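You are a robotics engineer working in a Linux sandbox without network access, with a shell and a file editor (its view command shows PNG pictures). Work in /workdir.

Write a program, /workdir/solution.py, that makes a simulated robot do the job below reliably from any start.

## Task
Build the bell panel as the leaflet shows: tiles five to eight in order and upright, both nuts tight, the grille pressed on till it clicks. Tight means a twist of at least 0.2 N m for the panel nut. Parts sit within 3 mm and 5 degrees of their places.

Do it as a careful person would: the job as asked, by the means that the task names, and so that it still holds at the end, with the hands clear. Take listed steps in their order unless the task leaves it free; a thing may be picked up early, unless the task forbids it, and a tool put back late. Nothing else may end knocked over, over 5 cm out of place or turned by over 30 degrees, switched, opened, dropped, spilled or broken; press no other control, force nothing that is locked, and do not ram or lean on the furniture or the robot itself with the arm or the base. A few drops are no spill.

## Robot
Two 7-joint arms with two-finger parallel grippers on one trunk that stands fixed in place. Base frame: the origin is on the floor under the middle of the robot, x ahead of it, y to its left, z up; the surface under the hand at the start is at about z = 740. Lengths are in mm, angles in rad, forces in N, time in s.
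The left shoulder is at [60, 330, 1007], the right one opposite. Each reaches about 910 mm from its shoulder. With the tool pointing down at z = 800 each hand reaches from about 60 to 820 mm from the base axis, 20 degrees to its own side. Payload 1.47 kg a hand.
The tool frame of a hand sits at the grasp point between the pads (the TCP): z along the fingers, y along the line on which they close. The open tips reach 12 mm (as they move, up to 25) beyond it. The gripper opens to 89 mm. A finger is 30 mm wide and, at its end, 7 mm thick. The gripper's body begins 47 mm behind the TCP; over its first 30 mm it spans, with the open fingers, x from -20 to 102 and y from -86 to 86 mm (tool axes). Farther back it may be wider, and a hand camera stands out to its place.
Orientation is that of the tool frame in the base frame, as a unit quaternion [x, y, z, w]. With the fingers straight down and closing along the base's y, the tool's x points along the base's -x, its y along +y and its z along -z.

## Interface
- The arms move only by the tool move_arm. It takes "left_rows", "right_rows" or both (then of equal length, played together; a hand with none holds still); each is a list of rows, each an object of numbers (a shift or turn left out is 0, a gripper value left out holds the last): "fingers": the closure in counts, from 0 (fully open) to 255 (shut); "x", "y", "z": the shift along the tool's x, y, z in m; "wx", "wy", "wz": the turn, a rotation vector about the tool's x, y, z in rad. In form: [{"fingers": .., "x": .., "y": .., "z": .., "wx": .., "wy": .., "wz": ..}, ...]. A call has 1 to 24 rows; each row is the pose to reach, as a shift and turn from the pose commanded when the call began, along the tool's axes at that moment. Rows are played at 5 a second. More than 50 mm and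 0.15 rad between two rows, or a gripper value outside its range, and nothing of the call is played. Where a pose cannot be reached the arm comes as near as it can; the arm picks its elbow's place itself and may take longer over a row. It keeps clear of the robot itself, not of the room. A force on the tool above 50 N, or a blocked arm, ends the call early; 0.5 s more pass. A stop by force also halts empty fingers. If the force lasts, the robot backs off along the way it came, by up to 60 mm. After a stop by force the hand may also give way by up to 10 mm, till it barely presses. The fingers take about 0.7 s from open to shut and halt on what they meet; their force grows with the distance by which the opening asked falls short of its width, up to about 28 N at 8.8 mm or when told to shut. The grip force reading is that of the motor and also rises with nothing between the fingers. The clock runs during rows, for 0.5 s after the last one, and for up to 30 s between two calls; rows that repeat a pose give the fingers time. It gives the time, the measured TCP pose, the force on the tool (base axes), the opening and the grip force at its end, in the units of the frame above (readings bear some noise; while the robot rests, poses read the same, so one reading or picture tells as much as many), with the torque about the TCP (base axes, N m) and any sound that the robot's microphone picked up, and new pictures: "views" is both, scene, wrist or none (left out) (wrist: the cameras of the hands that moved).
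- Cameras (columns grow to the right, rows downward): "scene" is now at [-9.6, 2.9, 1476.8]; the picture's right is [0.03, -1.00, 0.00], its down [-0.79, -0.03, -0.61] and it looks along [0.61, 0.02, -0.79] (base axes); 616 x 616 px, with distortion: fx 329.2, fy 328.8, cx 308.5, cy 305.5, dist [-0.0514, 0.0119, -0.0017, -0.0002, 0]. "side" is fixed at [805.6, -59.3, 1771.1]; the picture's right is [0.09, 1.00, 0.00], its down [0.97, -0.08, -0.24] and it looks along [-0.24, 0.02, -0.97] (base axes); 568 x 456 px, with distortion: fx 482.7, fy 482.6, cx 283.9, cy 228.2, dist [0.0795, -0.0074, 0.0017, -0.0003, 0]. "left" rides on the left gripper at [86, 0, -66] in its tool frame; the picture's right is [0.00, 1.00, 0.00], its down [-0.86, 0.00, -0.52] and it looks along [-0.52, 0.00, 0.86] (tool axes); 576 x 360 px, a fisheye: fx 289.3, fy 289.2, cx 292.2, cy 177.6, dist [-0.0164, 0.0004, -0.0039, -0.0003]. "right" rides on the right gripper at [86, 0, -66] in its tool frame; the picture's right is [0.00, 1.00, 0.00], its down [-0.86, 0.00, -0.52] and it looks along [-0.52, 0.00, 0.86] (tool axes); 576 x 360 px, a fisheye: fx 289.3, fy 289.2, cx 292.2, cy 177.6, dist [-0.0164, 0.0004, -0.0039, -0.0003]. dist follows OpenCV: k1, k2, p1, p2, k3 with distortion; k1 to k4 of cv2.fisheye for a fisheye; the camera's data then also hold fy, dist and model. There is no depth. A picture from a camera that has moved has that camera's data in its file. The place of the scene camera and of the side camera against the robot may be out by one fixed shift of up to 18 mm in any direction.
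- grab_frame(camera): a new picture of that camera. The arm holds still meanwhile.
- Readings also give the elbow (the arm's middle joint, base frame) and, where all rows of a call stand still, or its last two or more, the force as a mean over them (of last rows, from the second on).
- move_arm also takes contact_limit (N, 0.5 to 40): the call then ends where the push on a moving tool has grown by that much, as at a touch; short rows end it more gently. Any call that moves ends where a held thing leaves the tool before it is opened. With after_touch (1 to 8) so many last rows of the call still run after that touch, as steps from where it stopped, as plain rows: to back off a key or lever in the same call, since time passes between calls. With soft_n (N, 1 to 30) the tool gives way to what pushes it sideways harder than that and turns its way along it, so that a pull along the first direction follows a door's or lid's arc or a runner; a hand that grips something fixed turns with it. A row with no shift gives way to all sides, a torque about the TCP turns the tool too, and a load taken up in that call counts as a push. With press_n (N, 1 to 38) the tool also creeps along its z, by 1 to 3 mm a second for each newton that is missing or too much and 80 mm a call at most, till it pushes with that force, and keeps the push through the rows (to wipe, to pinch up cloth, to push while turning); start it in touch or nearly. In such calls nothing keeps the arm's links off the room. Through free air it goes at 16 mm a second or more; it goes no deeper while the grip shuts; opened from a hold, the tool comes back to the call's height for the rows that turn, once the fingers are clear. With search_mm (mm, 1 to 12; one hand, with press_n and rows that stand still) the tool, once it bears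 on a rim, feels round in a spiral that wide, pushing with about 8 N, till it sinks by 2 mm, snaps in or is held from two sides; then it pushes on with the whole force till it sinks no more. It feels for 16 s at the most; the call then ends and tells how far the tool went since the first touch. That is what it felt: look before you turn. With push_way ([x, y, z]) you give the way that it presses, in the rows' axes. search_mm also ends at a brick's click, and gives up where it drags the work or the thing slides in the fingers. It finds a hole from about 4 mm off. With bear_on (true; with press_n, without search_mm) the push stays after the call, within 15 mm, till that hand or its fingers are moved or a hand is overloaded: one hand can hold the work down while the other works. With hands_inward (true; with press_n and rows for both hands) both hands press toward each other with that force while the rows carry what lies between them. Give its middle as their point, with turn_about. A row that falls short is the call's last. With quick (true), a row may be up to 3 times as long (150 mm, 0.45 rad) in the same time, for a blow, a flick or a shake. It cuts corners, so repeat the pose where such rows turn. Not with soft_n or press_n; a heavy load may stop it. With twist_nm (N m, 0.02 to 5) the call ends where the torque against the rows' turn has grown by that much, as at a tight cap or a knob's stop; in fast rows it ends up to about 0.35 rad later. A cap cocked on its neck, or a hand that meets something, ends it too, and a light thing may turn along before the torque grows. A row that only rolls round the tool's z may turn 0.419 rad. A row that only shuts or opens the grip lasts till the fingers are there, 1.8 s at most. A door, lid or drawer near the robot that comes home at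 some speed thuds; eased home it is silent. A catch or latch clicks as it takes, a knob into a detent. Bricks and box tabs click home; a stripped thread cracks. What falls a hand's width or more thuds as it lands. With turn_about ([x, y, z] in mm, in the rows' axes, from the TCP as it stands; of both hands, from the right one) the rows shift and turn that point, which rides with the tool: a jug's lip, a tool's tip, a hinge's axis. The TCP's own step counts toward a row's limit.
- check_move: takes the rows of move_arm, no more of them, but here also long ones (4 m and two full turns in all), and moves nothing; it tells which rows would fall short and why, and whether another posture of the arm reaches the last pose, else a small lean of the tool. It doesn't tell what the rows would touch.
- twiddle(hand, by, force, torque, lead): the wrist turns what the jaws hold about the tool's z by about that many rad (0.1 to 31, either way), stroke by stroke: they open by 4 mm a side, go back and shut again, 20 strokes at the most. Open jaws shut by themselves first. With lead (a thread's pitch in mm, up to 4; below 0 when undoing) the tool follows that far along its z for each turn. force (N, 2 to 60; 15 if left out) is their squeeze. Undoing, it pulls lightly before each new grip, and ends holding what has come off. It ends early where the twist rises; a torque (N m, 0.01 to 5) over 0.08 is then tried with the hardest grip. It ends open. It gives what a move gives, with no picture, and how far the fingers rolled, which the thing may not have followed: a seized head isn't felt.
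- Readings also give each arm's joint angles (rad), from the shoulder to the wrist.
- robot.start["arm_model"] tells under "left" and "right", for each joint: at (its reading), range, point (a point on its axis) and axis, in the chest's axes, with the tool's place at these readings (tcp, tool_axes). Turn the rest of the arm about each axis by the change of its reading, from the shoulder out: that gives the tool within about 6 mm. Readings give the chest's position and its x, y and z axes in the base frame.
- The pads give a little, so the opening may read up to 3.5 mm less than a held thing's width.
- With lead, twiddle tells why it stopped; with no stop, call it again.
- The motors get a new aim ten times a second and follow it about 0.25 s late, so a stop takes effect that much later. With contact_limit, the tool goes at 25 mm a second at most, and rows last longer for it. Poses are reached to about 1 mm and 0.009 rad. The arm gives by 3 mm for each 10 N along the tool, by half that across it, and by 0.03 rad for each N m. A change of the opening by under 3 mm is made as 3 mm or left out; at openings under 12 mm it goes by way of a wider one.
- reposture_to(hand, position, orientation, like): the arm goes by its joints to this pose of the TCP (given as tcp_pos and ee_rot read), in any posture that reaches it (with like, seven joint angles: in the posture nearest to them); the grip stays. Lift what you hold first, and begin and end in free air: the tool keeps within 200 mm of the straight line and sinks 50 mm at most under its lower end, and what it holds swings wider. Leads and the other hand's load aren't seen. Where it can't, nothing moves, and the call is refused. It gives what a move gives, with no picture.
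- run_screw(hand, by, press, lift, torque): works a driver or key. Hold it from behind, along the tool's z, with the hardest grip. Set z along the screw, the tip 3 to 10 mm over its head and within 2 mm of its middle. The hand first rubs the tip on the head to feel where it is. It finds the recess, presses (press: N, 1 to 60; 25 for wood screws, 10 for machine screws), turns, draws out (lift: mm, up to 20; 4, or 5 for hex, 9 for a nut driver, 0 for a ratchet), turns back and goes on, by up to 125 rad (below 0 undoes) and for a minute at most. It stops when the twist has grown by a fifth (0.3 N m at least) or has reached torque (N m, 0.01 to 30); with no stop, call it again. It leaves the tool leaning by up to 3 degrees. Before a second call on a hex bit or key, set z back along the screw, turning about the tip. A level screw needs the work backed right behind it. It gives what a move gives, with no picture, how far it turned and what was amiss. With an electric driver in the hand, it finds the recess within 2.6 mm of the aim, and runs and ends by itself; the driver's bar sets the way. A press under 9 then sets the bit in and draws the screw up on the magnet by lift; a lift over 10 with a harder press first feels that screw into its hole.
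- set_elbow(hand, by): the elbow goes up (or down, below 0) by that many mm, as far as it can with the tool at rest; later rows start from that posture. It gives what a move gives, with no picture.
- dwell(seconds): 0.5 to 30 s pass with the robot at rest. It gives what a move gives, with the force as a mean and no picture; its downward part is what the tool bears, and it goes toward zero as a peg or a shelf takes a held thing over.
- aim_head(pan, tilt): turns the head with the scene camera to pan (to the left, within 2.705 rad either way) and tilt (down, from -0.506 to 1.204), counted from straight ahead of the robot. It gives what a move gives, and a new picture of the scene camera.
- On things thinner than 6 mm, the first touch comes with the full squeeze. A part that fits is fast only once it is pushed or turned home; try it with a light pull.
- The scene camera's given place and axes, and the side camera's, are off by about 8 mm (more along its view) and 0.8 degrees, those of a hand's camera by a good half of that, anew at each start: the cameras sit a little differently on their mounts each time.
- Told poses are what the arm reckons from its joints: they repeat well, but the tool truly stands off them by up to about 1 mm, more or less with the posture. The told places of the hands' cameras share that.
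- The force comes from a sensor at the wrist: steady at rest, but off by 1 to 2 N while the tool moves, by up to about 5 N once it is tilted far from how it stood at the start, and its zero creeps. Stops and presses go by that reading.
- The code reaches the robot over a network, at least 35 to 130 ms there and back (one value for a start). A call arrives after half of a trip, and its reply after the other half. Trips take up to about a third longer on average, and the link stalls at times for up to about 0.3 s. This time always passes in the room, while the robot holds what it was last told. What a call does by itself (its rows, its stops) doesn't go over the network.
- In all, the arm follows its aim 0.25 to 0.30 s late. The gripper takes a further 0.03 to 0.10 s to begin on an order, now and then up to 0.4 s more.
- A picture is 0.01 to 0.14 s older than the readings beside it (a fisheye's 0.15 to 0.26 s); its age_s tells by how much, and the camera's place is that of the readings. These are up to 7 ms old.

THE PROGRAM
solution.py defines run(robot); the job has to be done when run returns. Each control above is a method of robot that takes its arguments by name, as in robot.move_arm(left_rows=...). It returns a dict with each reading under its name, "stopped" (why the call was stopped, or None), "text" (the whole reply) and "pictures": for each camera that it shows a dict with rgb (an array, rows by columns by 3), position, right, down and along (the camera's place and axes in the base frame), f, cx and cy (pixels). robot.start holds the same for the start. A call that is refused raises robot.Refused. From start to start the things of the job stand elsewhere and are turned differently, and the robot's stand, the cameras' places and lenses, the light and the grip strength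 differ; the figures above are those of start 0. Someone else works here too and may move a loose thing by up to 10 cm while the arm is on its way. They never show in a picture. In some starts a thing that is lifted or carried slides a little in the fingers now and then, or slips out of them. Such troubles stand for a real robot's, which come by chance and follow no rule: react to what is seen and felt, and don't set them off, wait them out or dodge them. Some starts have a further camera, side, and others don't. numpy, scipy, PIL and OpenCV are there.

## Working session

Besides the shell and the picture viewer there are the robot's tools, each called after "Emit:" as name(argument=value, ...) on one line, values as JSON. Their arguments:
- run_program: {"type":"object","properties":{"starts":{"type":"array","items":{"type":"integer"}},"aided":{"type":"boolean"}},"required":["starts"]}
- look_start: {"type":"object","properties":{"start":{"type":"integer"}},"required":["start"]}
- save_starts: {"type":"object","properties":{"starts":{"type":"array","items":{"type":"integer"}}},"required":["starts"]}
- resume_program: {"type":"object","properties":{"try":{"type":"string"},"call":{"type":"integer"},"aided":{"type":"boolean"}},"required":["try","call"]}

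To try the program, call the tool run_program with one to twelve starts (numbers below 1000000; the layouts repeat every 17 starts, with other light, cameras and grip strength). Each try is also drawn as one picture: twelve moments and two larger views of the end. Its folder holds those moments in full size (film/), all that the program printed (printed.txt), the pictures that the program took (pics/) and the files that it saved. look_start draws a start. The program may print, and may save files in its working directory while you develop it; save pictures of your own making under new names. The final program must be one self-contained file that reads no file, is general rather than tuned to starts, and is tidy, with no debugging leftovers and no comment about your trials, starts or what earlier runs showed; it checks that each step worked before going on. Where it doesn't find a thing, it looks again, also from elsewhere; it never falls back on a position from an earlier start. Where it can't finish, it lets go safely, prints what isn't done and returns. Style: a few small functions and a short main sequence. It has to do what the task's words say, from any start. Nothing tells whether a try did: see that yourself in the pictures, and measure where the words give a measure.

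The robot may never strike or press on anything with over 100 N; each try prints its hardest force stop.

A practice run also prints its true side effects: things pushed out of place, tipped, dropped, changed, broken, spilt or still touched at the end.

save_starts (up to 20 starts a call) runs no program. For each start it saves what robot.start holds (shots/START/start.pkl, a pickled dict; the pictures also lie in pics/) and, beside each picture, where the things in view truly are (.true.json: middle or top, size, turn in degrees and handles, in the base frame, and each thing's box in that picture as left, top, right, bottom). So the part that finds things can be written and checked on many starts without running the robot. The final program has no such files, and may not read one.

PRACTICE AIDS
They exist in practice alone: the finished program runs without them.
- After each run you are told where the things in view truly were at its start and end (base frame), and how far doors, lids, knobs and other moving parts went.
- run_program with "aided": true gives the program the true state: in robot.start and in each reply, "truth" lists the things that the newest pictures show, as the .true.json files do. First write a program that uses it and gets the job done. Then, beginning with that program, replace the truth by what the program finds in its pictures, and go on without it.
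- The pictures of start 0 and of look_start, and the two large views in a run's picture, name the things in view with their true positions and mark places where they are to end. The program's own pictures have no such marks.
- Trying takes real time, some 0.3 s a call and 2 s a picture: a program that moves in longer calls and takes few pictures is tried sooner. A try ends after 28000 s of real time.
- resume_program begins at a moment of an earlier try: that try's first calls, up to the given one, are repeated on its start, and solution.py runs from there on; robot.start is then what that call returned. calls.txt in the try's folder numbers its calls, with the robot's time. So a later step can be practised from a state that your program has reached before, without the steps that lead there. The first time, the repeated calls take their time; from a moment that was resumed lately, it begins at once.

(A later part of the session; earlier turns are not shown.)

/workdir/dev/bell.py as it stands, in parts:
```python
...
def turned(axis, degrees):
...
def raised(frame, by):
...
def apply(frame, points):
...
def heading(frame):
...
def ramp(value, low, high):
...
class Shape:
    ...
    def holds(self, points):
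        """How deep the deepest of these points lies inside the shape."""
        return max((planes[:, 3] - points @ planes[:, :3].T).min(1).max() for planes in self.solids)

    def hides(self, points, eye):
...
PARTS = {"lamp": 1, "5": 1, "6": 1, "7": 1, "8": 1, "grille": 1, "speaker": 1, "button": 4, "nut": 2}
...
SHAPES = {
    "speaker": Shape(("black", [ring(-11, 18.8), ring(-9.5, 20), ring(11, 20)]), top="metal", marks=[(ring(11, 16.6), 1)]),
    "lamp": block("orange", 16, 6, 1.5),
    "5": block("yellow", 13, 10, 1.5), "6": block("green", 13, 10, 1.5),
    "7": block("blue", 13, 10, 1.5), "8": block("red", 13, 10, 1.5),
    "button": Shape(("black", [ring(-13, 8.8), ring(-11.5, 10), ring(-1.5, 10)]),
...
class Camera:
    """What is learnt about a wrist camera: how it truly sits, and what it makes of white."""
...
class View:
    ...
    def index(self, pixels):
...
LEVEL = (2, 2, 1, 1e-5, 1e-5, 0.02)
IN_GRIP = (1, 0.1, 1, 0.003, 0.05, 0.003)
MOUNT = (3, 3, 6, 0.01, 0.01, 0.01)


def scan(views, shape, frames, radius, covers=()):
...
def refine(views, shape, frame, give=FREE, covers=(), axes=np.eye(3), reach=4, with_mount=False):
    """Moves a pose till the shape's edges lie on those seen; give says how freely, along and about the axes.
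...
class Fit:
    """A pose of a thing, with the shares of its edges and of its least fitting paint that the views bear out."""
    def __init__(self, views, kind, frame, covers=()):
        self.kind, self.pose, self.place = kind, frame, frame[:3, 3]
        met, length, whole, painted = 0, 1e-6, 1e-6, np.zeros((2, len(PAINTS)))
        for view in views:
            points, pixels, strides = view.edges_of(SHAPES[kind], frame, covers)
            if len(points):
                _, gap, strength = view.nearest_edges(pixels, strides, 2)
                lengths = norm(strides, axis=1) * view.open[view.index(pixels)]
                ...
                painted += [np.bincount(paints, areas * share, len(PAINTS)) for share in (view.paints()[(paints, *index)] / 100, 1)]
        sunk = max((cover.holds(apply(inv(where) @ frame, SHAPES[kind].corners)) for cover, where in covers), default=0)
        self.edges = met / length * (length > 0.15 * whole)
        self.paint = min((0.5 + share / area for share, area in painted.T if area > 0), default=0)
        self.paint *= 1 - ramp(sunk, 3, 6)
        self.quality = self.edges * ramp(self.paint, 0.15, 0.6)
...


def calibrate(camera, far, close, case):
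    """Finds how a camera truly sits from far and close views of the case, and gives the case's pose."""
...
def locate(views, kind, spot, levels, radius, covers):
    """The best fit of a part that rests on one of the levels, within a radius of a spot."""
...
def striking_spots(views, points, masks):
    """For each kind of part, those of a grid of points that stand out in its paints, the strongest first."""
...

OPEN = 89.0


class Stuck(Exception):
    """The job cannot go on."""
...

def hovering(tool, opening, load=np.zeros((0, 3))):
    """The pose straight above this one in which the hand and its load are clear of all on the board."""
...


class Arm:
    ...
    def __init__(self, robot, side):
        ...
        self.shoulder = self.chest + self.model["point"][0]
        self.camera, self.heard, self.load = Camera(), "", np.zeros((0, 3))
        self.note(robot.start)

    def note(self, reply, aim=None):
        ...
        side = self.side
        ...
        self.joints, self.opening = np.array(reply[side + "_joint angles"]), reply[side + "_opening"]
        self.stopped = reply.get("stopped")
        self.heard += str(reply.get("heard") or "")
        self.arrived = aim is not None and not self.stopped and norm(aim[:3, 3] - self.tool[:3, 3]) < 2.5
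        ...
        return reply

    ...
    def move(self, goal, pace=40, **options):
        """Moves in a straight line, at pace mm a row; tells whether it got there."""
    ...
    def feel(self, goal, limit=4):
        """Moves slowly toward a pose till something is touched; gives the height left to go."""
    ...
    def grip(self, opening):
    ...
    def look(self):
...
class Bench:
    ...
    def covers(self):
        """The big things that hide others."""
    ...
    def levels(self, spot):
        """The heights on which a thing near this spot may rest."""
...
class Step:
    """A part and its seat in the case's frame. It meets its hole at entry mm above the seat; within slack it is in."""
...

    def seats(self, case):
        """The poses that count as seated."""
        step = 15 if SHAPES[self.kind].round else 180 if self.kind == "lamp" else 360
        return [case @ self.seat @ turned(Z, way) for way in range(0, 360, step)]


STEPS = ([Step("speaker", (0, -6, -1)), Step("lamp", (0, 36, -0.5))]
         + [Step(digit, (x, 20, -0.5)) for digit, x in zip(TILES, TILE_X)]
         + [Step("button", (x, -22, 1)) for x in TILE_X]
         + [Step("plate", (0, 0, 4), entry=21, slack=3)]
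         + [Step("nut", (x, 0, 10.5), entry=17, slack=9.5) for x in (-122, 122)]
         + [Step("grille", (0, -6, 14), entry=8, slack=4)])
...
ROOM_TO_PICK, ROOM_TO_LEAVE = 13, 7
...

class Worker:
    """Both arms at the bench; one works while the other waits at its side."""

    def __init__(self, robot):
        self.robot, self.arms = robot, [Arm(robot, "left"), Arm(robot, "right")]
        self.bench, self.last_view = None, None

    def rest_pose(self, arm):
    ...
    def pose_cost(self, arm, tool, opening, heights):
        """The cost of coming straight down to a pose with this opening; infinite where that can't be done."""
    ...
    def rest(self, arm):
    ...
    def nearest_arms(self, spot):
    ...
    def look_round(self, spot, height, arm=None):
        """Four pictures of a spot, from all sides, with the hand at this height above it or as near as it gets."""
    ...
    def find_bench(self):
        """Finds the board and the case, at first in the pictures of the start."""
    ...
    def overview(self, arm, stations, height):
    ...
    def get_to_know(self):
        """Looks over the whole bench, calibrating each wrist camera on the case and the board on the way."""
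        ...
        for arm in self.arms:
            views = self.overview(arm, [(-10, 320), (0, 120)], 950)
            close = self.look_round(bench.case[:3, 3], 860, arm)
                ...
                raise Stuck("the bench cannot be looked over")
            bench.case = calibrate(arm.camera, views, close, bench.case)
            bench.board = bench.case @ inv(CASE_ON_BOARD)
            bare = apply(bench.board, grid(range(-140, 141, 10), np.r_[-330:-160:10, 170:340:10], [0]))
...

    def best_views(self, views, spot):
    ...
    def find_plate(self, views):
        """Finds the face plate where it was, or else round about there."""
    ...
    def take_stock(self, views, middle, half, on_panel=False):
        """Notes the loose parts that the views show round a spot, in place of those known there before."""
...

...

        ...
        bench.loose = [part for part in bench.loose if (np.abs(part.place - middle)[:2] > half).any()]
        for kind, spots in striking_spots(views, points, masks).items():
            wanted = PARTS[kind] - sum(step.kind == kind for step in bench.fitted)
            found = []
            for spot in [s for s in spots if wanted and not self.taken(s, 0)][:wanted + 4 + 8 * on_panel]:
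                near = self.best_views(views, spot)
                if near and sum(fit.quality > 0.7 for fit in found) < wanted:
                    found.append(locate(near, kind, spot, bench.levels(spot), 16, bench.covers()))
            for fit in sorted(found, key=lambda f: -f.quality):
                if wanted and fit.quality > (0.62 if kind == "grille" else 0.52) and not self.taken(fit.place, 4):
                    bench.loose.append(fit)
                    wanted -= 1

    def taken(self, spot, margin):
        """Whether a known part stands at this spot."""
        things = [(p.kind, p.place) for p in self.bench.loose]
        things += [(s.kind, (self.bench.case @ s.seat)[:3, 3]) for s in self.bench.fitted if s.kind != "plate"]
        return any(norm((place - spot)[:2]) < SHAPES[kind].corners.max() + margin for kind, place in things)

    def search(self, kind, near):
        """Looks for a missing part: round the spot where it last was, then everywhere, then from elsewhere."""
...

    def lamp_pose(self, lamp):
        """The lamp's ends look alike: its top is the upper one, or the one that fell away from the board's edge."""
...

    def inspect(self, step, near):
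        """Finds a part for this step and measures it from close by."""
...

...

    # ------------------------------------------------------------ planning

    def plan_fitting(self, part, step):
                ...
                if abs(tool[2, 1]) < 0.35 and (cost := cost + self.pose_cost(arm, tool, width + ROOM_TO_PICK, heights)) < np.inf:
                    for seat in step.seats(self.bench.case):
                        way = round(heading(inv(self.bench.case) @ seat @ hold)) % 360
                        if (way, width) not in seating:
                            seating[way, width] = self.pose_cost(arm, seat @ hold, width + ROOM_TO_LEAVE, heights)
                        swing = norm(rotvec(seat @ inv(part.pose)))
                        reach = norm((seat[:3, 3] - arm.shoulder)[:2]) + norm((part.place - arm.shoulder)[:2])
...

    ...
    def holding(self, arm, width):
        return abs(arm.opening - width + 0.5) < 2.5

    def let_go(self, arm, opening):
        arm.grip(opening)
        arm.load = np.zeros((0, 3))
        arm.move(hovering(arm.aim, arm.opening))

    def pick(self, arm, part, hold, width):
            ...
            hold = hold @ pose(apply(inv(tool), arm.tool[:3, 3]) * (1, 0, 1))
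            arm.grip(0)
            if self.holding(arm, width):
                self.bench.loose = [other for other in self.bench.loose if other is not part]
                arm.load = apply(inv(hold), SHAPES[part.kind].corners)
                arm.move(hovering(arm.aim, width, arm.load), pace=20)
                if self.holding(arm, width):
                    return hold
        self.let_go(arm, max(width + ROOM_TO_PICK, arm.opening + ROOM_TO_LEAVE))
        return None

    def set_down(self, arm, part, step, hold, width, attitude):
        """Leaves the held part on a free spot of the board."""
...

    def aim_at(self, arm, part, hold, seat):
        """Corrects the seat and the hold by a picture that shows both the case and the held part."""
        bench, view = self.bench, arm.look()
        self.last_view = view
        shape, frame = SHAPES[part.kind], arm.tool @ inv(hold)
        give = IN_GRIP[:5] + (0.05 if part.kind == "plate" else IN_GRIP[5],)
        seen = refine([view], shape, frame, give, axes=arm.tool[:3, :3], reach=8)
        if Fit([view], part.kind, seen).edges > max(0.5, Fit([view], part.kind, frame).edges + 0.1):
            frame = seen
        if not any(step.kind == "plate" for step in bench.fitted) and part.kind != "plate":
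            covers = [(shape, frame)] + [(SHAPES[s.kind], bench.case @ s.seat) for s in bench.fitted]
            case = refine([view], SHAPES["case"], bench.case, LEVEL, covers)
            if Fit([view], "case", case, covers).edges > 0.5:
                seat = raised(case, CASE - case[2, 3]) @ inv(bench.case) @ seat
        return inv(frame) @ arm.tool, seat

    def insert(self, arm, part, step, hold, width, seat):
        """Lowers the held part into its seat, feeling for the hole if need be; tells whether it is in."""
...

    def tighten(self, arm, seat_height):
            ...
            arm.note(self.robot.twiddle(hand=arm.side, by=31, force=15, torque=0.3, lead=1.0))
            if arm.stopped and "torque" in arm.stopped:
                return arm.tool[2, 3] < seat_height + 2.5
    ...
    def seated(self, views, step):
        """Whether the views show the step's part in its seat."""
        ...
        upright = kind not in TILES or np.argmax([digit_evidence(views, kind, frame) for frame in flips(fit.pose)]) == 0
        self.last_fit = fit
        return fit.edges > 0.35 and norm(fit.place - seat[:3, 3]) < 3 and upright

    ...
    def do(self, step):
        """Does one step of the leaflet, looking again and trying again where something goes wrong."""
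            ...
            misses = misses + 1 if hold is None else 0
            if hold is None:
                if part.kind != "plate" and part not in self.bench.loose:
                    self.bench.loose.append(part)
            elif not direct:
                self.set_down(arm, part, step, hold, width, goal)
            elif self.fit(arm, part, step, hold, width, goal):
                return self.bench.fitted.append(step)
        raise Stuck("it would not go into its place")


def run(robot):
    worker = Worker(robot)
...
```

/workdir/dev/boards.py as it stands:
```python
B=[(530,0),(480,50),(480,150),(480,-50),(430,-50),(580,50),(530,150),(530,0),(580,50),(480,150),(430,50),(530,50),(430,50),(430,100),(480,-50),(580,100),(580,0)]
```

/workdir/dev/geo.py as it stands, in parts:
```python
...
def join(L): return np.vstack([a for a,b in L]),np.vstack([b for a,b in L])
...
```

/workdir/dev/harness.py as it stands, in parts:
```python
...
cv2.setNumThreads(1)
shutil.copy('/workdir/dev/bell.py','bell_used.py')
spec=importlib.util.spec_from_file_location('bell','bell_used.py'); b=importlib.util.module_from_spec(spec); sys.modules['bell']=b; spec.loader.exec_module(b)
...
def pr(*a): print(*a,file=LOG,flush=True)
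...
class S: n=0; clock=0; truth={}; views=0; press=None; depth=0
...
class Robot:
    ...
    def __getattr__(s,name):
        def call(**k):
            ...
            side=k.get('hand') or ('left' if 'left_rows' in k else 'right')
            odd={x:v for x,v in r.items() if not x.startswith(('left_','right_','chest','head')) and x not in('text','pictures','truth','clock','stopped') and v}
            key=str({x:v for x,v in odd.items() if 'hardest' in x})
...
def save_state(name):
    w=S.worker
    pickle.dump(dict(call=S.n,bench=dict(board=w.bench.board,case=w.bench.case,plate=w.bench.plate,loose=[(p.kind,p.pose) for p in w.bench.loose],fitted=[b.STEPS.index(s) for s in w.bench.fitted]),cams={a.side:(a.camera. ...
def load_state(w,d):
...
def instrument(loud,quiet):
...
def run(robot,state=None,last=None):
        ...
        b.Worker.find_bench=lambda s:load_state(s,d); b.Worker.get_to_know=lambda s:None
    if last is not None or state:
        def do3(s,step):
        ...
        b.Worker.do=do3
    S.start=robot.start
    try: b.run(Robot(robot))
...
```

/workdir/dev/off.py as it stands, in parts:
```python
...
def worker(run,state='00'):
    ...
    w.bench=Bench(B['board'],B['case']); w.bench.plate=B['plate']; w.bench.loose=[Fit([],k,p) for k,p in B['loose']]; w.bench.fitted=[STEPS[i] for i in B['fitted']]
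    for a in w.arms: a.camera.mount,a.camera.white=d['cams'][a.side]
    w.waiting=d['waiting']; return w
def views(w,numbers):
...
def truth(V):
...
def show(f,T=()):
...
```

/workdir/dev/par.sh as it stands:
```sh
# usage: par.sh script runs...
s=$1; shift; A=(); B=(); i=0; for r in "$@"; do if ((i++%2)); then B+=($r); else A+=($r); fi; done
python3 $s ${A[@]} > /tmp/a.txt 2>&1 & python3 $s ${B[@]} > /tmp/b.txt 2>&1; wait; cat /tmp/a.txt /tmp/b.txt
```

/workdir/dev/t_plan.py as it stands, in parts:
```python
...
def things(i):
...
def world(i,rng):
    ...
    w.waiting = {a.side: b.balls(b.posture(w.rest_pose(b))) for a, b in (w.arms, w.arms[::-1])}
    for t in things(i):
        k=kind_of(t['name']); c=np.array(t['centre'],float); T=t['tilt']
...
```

View /workdir/pics/a.png

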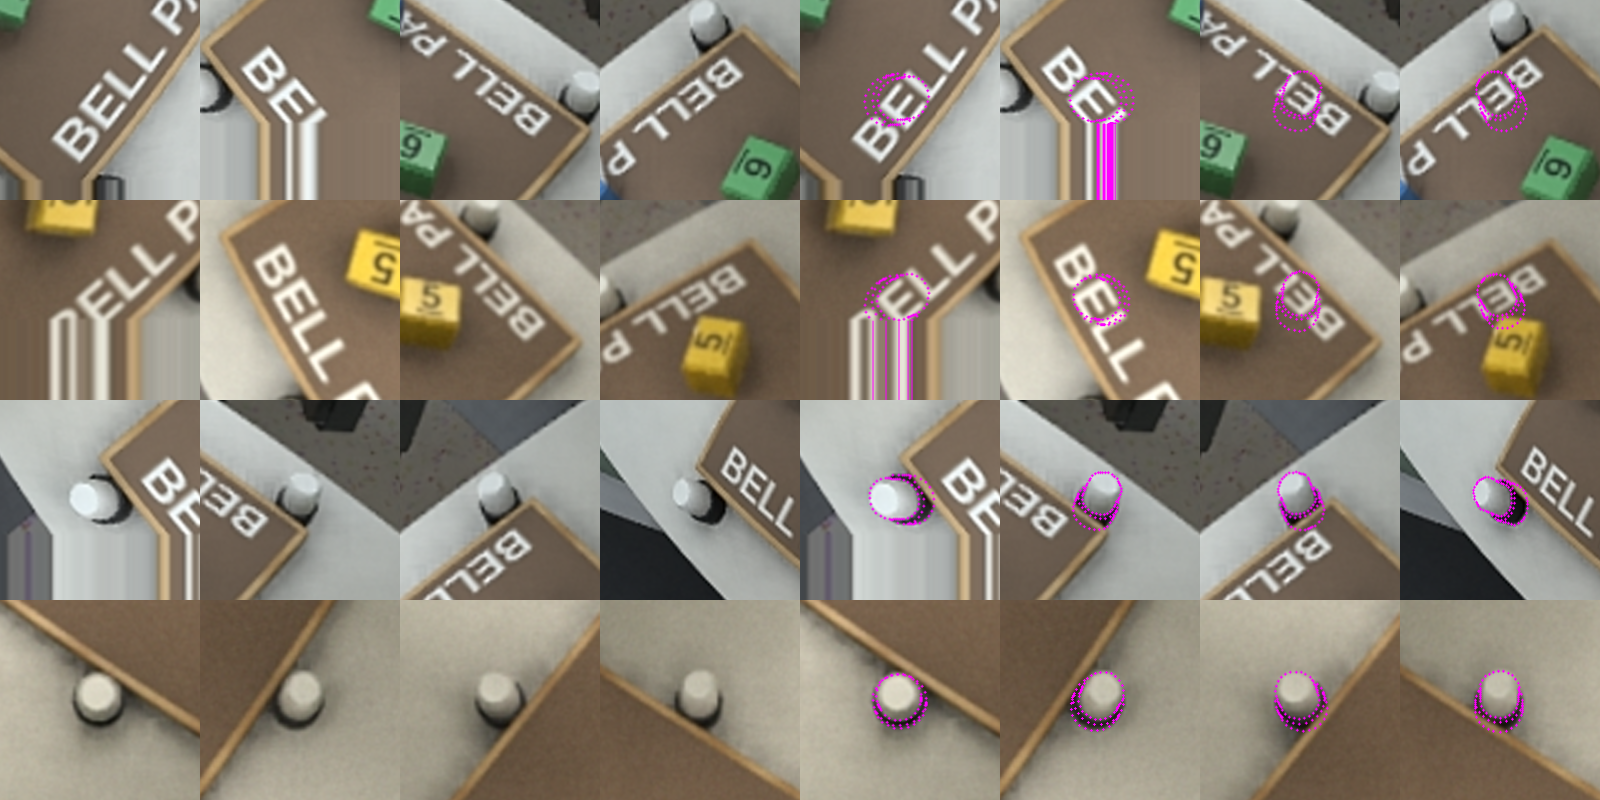

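```bash
cd /workdir && python3 - <<'EOF'
s=open('dev/bell.py').read()
def rep(a,b,n=1):
    global s
    assert s.count(a)==n,(s.count(a),a)
    s=s.replace(a,b)
rep("""        sunk = max((cover.holds(apply(inv(where) @ frame, SHAPES[kind].corners)) for cover, where in covers), default=0)
""","""        sunk = max((cover.holds(apply(inv(where) @ frame, SHAPES[kind].skin[:, :3]))
                    for cover, where in covers if cover is SHAPES["board"]), default=0)
""")
rep("ramp(sunk, 3, 6)","ramp(sunk, 2.5, 4.5)")
a=s.index("        for kind, spots in striking_spots(views, points, masks).items():"); b=s.index("    def taken(")
s=s[:a]+'''        for kind, spots in striking_spots(views, points, masks).items():
            wanted = PARTS[kind] - sum(thing.kind == kind for thing in bench.fitted + bench.loose)
            doubtful = []
            for spot in [s for s in spots if not self.taken(s, 0)][:wanted + 10]:
                near = self.best_views(views, spot)
                if wanted > 0 and near and not self.taken(spot, 0):
                    fit = locate(near, kind, spot, bench.levels(spot), 16, bench.covers())
                    if fit.quality > SURE and not self.taken(fit.place, 4):
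                        bench.loose.append(fit)
                        wanted -= 1
                    elif fit.quality > LIKELY:
                        doubtful.append(fit)
            for fit in sorted(doubtful, key=lambda f: -f.quality):
                if wanted > 0 and not self.taken(fit.place, 4):
                    bench.loose.append(fit)
                    wanted -= 1

'''+s[b:]
rep("MOUNT = (3, 3, 6, 0.01, 0.01, 0.01)\n","MOUNT = (3, 3, 6, 0.01, 0.01, 0.01)\nSURE, LIKELY = 0.62, 0.5\n")
open('dev/bell.py','w').write(s)
EOF
bash dev/par.sh dev/e_survey.py runs/013* runs/014*
```

```text
013_start17 13 21s  | weak speaker(T0/0):0.61,0.85 | false
013_start21 13 19s  | weak speaker(T0/0):0.62,0.85 nut(T91/90):0.59,0.73 | false nut@[ 221 -140]:0.55,0.84 nut@[-215  464]:0.44,0.85
014_start23 13 15s  | weak | false nut@button:0.58,0.85 nut@[-135  217]:0.54,0.52
014_start25 13 19s  | weak speaker(T0/0):0.60,0.80 | false
014_start27 13 12s  | weak lamp(T0/0):0.63,0.87 | false
014_start29 13 12s  | weak 8(T0/0):0.60,0.78 | false nut@button:0.57,0.85
014_start31 13 13s  | weak | false
014_start33 12 15s MISS [('button', [410.0, 336.0, 753.0], 0)] | weak | false
013_start19 13 12s  | weak | false
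014_start22 13 14s  | weak | false grille@speaker:0.50,0.60
014_start24 13 12s  | weak | false
014_start26 12 23s MISS [('grille', [335.0, -193.0, 755.0], 20)] | weak grille(T21/20):0.92,0.00 | false nut@grille:0.55,0.83 nut@[-135  217]:0.53,0.69
014_start28 13 13s  | weak speaker(T0/0):0.62,0.82 | false nut@[-134  215]:0.54,0.50
014_start30 12 30s MISS [('grille', [584.0, -239.0, 755.0], 18)] | weak grille(T18/18):0.85,0.00 speaker(T0/0):0.56,0.85 button(T80/90):0.62,0.67 button(T0/0):0.61,0.97 | false speaker@[-214 -290]:0.53,0.95 speaker@[-214  233]:0.43,0.91 speaker@[-211  166]:0.46,0.99 button@grille:0.52,0.49 button@[-195  230]:0.39,0.84 button@[-202 -308]:0.38,0.64
014_start32 12 22s MISS [('button', [410.0, 370.0, 753.0], 0)] | weak speaker(T0/0):0.60,0.85 | false
```

```bash
cd /workdir && python3 - <<'EOF'
s=open('dev/bell.py').read()
def rep(a,b,n=1):
    global s
    assert s.count(a)==n,(s.count(a),a)
    s=s.replace(a,b)
rep('''        """How deep the deepest of these points lies inside the shape."""
        return max((planes[:, 3] - points @ planes[:, :3].T).min(1).max() for planes in self.solids)
''','''        """The share of these points that lies well inside the shape."""
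        return max(np.mean((planes[:, 3] - points @ planes[:, :3].T).min(1) > 2) for planes in self.solids)
''')
rep("ramp(sunk, 2.5, 4.5)","ramp(sunk, 0.08, 0.16)")
open('dev/bell.py','w').write(s)
EOF
cat > /tmp/d.py <<'EOF'
import sys; sys.path.insert(0,'/workdir/dev')
from off import *
ss=b.striking_spots
def ss2(v,p,m):
    r=ss(v,p,m)
    for k in ('button',):
        def nm(q):
            t=min(T,key=lambda t:norm(q[:2]-t['centre'][:2])); d=norm(q[:2]-t['centre'][:2]); return '%s:%d'%(t['kind'],d) if d<20 else str((q[:2]-w.bench.board[:2,3]).astype(int))
        print(k,len(r[k]),*[nm(q) for q in r[k][:44]])
    raise KeyError
b.striking_spots=ss2
for run in ('014_start33','014_start32'):
    w=worker(run); V=views(w,range(2,26)); T=truth(V); t0=time.time()
    try: w.take_stock(V,w.bench.board[:3,3],(230,470))
    except KeyError: pass
EOF
python3 /tmp/d.py
```

```text
button 22 [ 140 -294] button:1 nut:1 button:1 speaker:0 nut:1 [-140  318] button:4 [-140  218] [-140  264] [-196 -268] [-196  306] 6:13 [-44 116] [-192 -136] [-122 -138] [-196  274] 8:13 [ -72 -140] [-42  38] [-194 -220] [-42 -25]
button 28 speaker:11 button:1 [-136  228] [ 150 -103] nut:0 nut:0 button:1 [-140  316] button:2 6:11 [-194 -314] [-192 -182] [210 298] [-118 -140] [158 162] 7:16 [-194  114] [160 -41] [210 196] [-120  140] [-82 140] 7:18 [-42 -33] [-194 -456] [-42  36] [200 168] [-196  198] [-180  -35]
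```

```bash
cd /workdir && python3 - <<'EOF'
s=open('dev/bell.py').read()
def rep(a,b,n=1):
    global s
    assert s.count(a)==n,(s.count(a),a)
    s=s.replace(a,b)
def between(a,b,new):
    global s
    i=s.index(a); j=s.index(b,i) if b else len(s); s=s[:i]+new+s[j:]
rep("""        self.camera, self.heard, self.load = Camera(), "", np.zeros((0, 3))
""","""        self.camera, self.case, self.heard, self.load = Camera(), None, "", NOTHING
""")
rep("OPEN = 89.0\n","OPEN, NOTHING = 89.0, np.zeros((0, 3))\n")
rep("load=np.zeros((0, 3))):","load=NOTHING):")
rep("        arm.load = np.zeros((0, 3))\n","        arm.load = NOTHING\n")
rep("""        self.stopped = reply.get("stopped")
""","""        self.stopped = reply.get("stopped") or ""
        if "left the tool" in self.stopped:
            self.load = NOTHING
""")
rep("""            bench.case = calibrate(arm.camera, views, close, bench.case)
""","""            bench.case = arm.case = calibrate(arm.camera, views, close, bench.case)
""")
rep("        self.bench, self.last_view = None, None\n","        self.bench, self.waiting = None, {}\n")
rep('''    def seats(self, case):
        """The poses that count as seated."""
        step = 15 if SHAPES[self.kind].round else 180 if self.kind == "lamp" else 360
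        return [case @ self.seat @ turned(Z, way) for way in range(0, 360, step)]
''','''    def seats(self):
        """The poses in the case's frame that count as seated."""
        step = 15 if SHAPES[self.kind].round else 180 if self.kind == "lamp" else 360
        return [self.seat @ turned(Z, way) for way in range(0, 360, step)]
''')
rep("""                    for seat in step.seats(self.bench.case):
                        way = round(heading(inv(self.bench.case) @ seat @ hold)) % 360
                        if (way, width) not in seating:
                            seating[way, width] = self.pose_cost(arm, seat @ hold, width + ROOM_TO_LEAVE, heights)
""","""                    for seat in step.seats():
                        way, seat = round(heading(seat @ hold)) % 360, arm.case @ seat
                        if (way, width) not in seating:
                            seating[way, width] = self.pose_cost(arm, seat @ hold, width + ROOM_TO_LEAVE, heights)
""")
between("    def inspect(","    # ------------------------------------------------------------ planning",'''    def inspect_plate(self):
        """Finds the face plate and measures it from close by."""
        for height in (860, 980, 860, 980, 860):
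            spot = self.bench.plate[:3, 3]
            plate = self.find_plate(self.look_round(spot, height))
            if plate and height < 900 and norm(plate.place - spot) < 40:
                return plate
        raise Stuck("it was not found")

    def inspect(self, step, near):
        """Finds a part for this step and measures it from close by."""
        bench, kind = self.bench, step.kind
        if kind == "plate":
            return self.inspect_plate()
        for _ in range(6):
            if not any(part.kind == kind for part in bench.loose):
                self.search(kind, near)
            seat = (bench.case @ step.seat)[:3, 3]
            known = min((p for p in bench.loose if p.kind == kind), key=lambda p: norm(p.place - seat))
            bench.loose.remove(known)
            near = known.place
            views = self.look_round(near, max(832, near[2] + 68))
            part = views and locate(views, kind, near, bench.levels(near), 14, bench.covers())
            if part and part.quality > LIKELY and not self.taken(part.place, 0):
                if kind == "lamp":
                    part.pose = self.lamp_pose(part)
                bench.loose.append(part)
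                return part
            self.look_about(kind, near)
        raise Stuck("it was not found")

''')
between("    def search(","    def lamp_pose(",'''    def note_parts(self, views, kind, middle, half):
        """Takes stock round a spot, on the panel too if need be; tells whether a part of this kind is known then."""
        for on_panel in (False, True) if views else ():
            self.take_stock(views, middle, half, on_panel)
            if any(part.kind == kind for part in self.bench.loose):
                return True
        return False

    def look_about(self, kind, spot):
        return self.note_parts(self.look_round(spot, 900), kind, spot, (130, 130))

    def search(self, kind, near):
        """Looks for a missing part everywhere, from more and lower stations each time, the last place first."""
        for stations, height in ((FEW_STATIONS, 950), (MANY_STATIONS, 900), (MANY_STATIONS, 860)):
            for arm in self.nearest_arms(self.bench.case[:3, 3] + 300 * Y if near is None else near):
                middle = apply(self.bench.board, 230 * arm.sign * Y)
                if self.note_parts(self.overview(arm, stations, height), kind, middle, (250, 280)):
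                    return
        raise Stuck("it was not found")

''')
rep("self.overview(arm, [(-10, 320), (0, 120)], 950)","self.overview(arm, FEW_STATIONS, 950)")
rep("class Worker:",'''FEW_STATIONS = [(-10, 320), (0, 120)]
MANY_STATIONS = [(-150, 350), (110, 370), (130, 200), (-140, 200), (-130, 60), (130, 60)]


class Worker:''')
rep("""        return abs(arm.opening - width + 0.5) < 2.5
""","""        return len(arm.load) > 0 and abs(arm.opening - width + 0.5) < 2.5
""")
rep("""            arm.grip(0)
            if self.holding(arm, width):
                self.bench.loose = [other for other in self.bench.loose if other is not part]
                arm.load = apply(inv(hold), SHAPES[part.kind].corners)
                arm.move(hovering(arm.aim, width, arm.load), pace=20)
                if self.holding(arm, width):
                    return hold
""","""            arm.load = apply(inv(hold), SHAPES[part.kind].corners)
            arm.grip(0)
            if self.holding(arm, width):
                arm.move(hovering(arm.aim, width, arm.load), pace=20)
                if self.holding(arm, width):
                    self.bench.loose = [other for other in self.bench.loose if other is not part]
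                    return hold
""")
between("    def aim_at(","    def insert(",'''    def aim_at(self, arm, part, hold, seat):
        """Corrects the hold and the seat by a picture that shows both the held part and what takes it."""
        bench, view = self.bench, arm.look()
        shape, frame = SHAPES[part.kind], arm.tool @ inv(hold)
        give = IN_GRIP[:5] + (0.05 if part.kind == "plate" else IN_GRIP[5],)
        seen = refine([view], shape, frame, give, axes=arm.tool[:3, :3], reach=8)
        if Fit([view], part.kind, seen).edges > max(0.5, Fit([view], part.kind, frame).edges + 0.1):
            frame = seen
        if part.kind not in ("plate", "nut"):
            kind, base = ("plate", arm.case @ PLATE_STEP.seat) if part.kind == "grille" else ("case", arm.case)
            covers = [(shape, frame)] + [(SHAPES[s.kind], arm.case @ s.seat) for s in bench.fitted if s is not PLATE_STEP]
            seen = refine([view], SHAPES[kind], base, LEVEL, covers)
            if Fit([view], kind, seen, covers).edges > 0.5:
                seat = raised(seen, (base - seen)[2, 3]) @ inv(base) @ seat
        return inv(frame) @ arm.tool, seat

''')
rep('''STEPS = ([Step''','''PLATE_STEP = Step("plate", (0, 0, 4), entry=21, slack=3)
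STEPS = ([Step''')
rep('''         + [Step("plate", (0, 0, 4), entry=21, slack=3)]
''','''         + [PLATE_STEP]
''')
rep("""        self.last_fit = fit
""","")
rep("""            if arm.stopped and "torque" in arm.stopped:""","""            if "torque" in arm.stopped:""")
rep("""            if hold is None:
                if part.kind != "plate" and part not in self.bench.loose:
                    self.bench.loose.append(part)
            elif not direct:
                self.set_down(arm, part, step, hold, width, goal)
            elif self.fit(arm, part, step, hold, width, goal):
""","""            if hold is not None and not direct:
                self.set_down(arm, part, step, hold, width, goal)
            elif hold is not None and self.fit(arm, part, step, hold, width, goal):
""")
between("def run(robot):",None,'''    def recheck(self):
        """Looks at all that has been fitted; what is no longer in its seat counts as loose again."""
        bench = self.bench
        views = self.look_round(bench.case[:3, 3], 870)
        for step in [step for step in bench.fitted if not self.seated(views, step)]:
            seat = bench.case @ step.seat
            if not self.seated(self.look_round(seat[:3, 3], 850), step):
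                bench.fitted.remove(step)
                bench.loose.append(Fit([], step.kind, seat))

    def clear_hands(self):
        """Lets down whatever is still held and takes both hands away."""
        for arm in self.arms if self.bench else []:
            if len(arm.load):
                arm.feel(raised(arm.aim, -100), limit=3)
                self.let_go(arm, arm.opening + ROOM_TO_LEAVE)
            self.rest(arm)

    def steps_left(self):
        return [step for step in STEPS if not self.bench or step not in self.bench.fitted]


def run(robot):
    worker = Worker(robot)
    try:
        worker.find_bench()
        worker.get_to_know()
        for _ in range(2 * len(STEPS)):
            if worker.steps_left()[:1] == [PLATE_STEP]:
                worker.recheck()
            if worker.steps_left():
                worker.do(worker.steps_left()[0])
    except Stuck as reason:
        print("Stopped:", reason)
    worker.clear_hands()
    left = [step.kind for step in worker.steps_left()]
    print("Not fitted: " + ", ".join(left) if left else "The bell panel is built.")
''')
s=s.replace('''        raise Stuck("it would not go into its place")


    def recheck''','''        raise Stuck("it would not go into its place")

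    def recheck''')
open('dev/bell.py','w').write(s)

s=open('dev/harness.py').read()
rep("if not x.startswith(('left_','right_','chest','head'))","if not x.startswith(('left','right','chest','head'))")
rep("cams={a.side:(a.camera.mount,a.camera.white) for a in w.arms}","cams={a.side:(a.camera.mount,a.camera.white) for a in w.arms},cases={a.side:a.case for a in w.arms}")
rep("    for a in w.arms: a.camera.mount,a.camera.white=d['cams'][a.side]","    for a in w.arms: a.camera.mount,a.camera.white=d['cams'][a.side]; a.case=d['cases'][a.side]")
between("    if last is not None or state:","    S.start=","""    if last is not None:
        left=b.Worker.steps_left; b.Worker.steps_left=lambda s:[x for x in left(s) if b.STEPS.index(x)<=last]
""")
open('dev/harness.py','w').write(s)
s=open('dev/off.py').read()
rep("a.camera.mount,a.camera.white=d['cams'][a.side]","a.camera.mount,a.camera.white=d['cams'][a.side]; a.case=d.get('cases',{}).get(a.side,B['case'])")
open('dev/off.py','w').write(s)
s=open('dev/t_plan.py').read()
rep("    for t in things(i):","    for a in w.arms: a.case=w.bench.case\n    for t in things(i):")
open('dev/t_plan.py','w').write(s)
EOF
cat > dev/wrapped.py <<'EOF'
instrument('inspect search pick set_down insert tighten press_home lose recheck','look_round plan_fitting plan_shifting aim_at seated find_plate')
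_ts=b.Worker.take_stock
def _ts2(s,views,middle,half,on_panel=False):
    old=list(s.bench.loose); _ts(s,views,middle,half,on_panel); pr('  '*S.depth+'< take_stock',show(views[:1]),len(views),middle,on_panel,*[show(p) for p in s.bench.loose if p not in old and S.depth])
b.Worker.take_stock=_ts2
EOF
cat > solution.py <<'EOF'
import sys; sys.path.insert(0,'/workdir/dev')
import harness
def run(robot): harness.run(robot)
EOF
cat > dev/sum.py <<'EOF'
import sys,re
for run in sys.argv[1:]:
    L=open(run+'/log.txt').read().split('\n'); out=[]; cur=None
    for l in L:
        t=l.strip()
        if t.startswith('=== step'): cur=[t.split()[3]]; out.append(cur)
        elif t.startswith('=== end'): out.append([t[4:]])
        elif 'Traceback' in t: out.append(['CRASH'])
        elif cur is not None:
            if t.startswith('> search'): cur.append('SEARCH')
            elif t.startswith('< take_stock'): cur.append('stock')
            elif t.startswith('< pick') and 'None' in t: cur.append('MISS')
            elif t.startswith('> set_down'): cur.append('shift')
            elif 'left the tool' in t: cur.append('SLIP')
            elif t.startswith('< insert') and 'False' in t: cur.append('NOINSERT')
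            elif 'search_mm' in t: cur.append('spiral')
            elif t.startswith('< seated') and 'False' in t: cur.append('unseen')
            elif t.startswith('< tighten') and 'False' in t: cur.append('NOTTIGHT')
            elif t.startswith('< press_home') and 'False' in t: cur.append('NOSNAP')
            elif 'hardest' in t: cur.append('PRESS'+t[t.index('so far'):][7:16])
            elif 'REFUSED' in t: cur.append('ref')
            elif 'STOP' in t and 'contact_limit' not in t and 'twid' not in t and 'press_n' not in t: cur.append('STOP')
            if 'heard' in t and 'snap' not in t: cur.append(t[t.index('heard')+8:][:12])
    print(run[5:],' '.join(c[0]+('[%s]'%','.join(c[1:]) if c[1:] else '') for c in out))
EOF
python3 dev/t_plan.py 4; python3 dev/sum.py runs/013*
```

```text
4 FAIL 19s speaker R; lamp(T90) STUCK@[ 461. -416.  746.]; 5 L; 6 L; 7(T90) r[25>65,w26,T0] L; 8(T90) l[25>65,w26,T0] L; button L; button L; button L; button l[5>5,w16,T0] L 9s; plate R; nut(T90) r[20>20,w26,T89] l[25>64,w26,T0] L 5s; nut R; grille R
013_start17 speaker lamp 5 6 7 8 button[SEARCH,stock,stock,stock,shift,ref,ref,ref] button[SEARCH,stock,stock] end at call 368, clock 733, real 750, cpu 114, fitted 7
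013_start19 speaker[shift] lamp 5[stock,shift] 6[shift,shift] 7 8 button[SEARCH,stock,stock] end at call 340, clock 674, real 671, cpu 86, fitted 6
013_start21 speaker lamp[shift,ref,ref] 5 6 7[shift] 8[shift,ref,ref,ref] button button[SEARCH,stock,stock] end at call 340, clock 673, real 646, cpu 76, fitted 7
```

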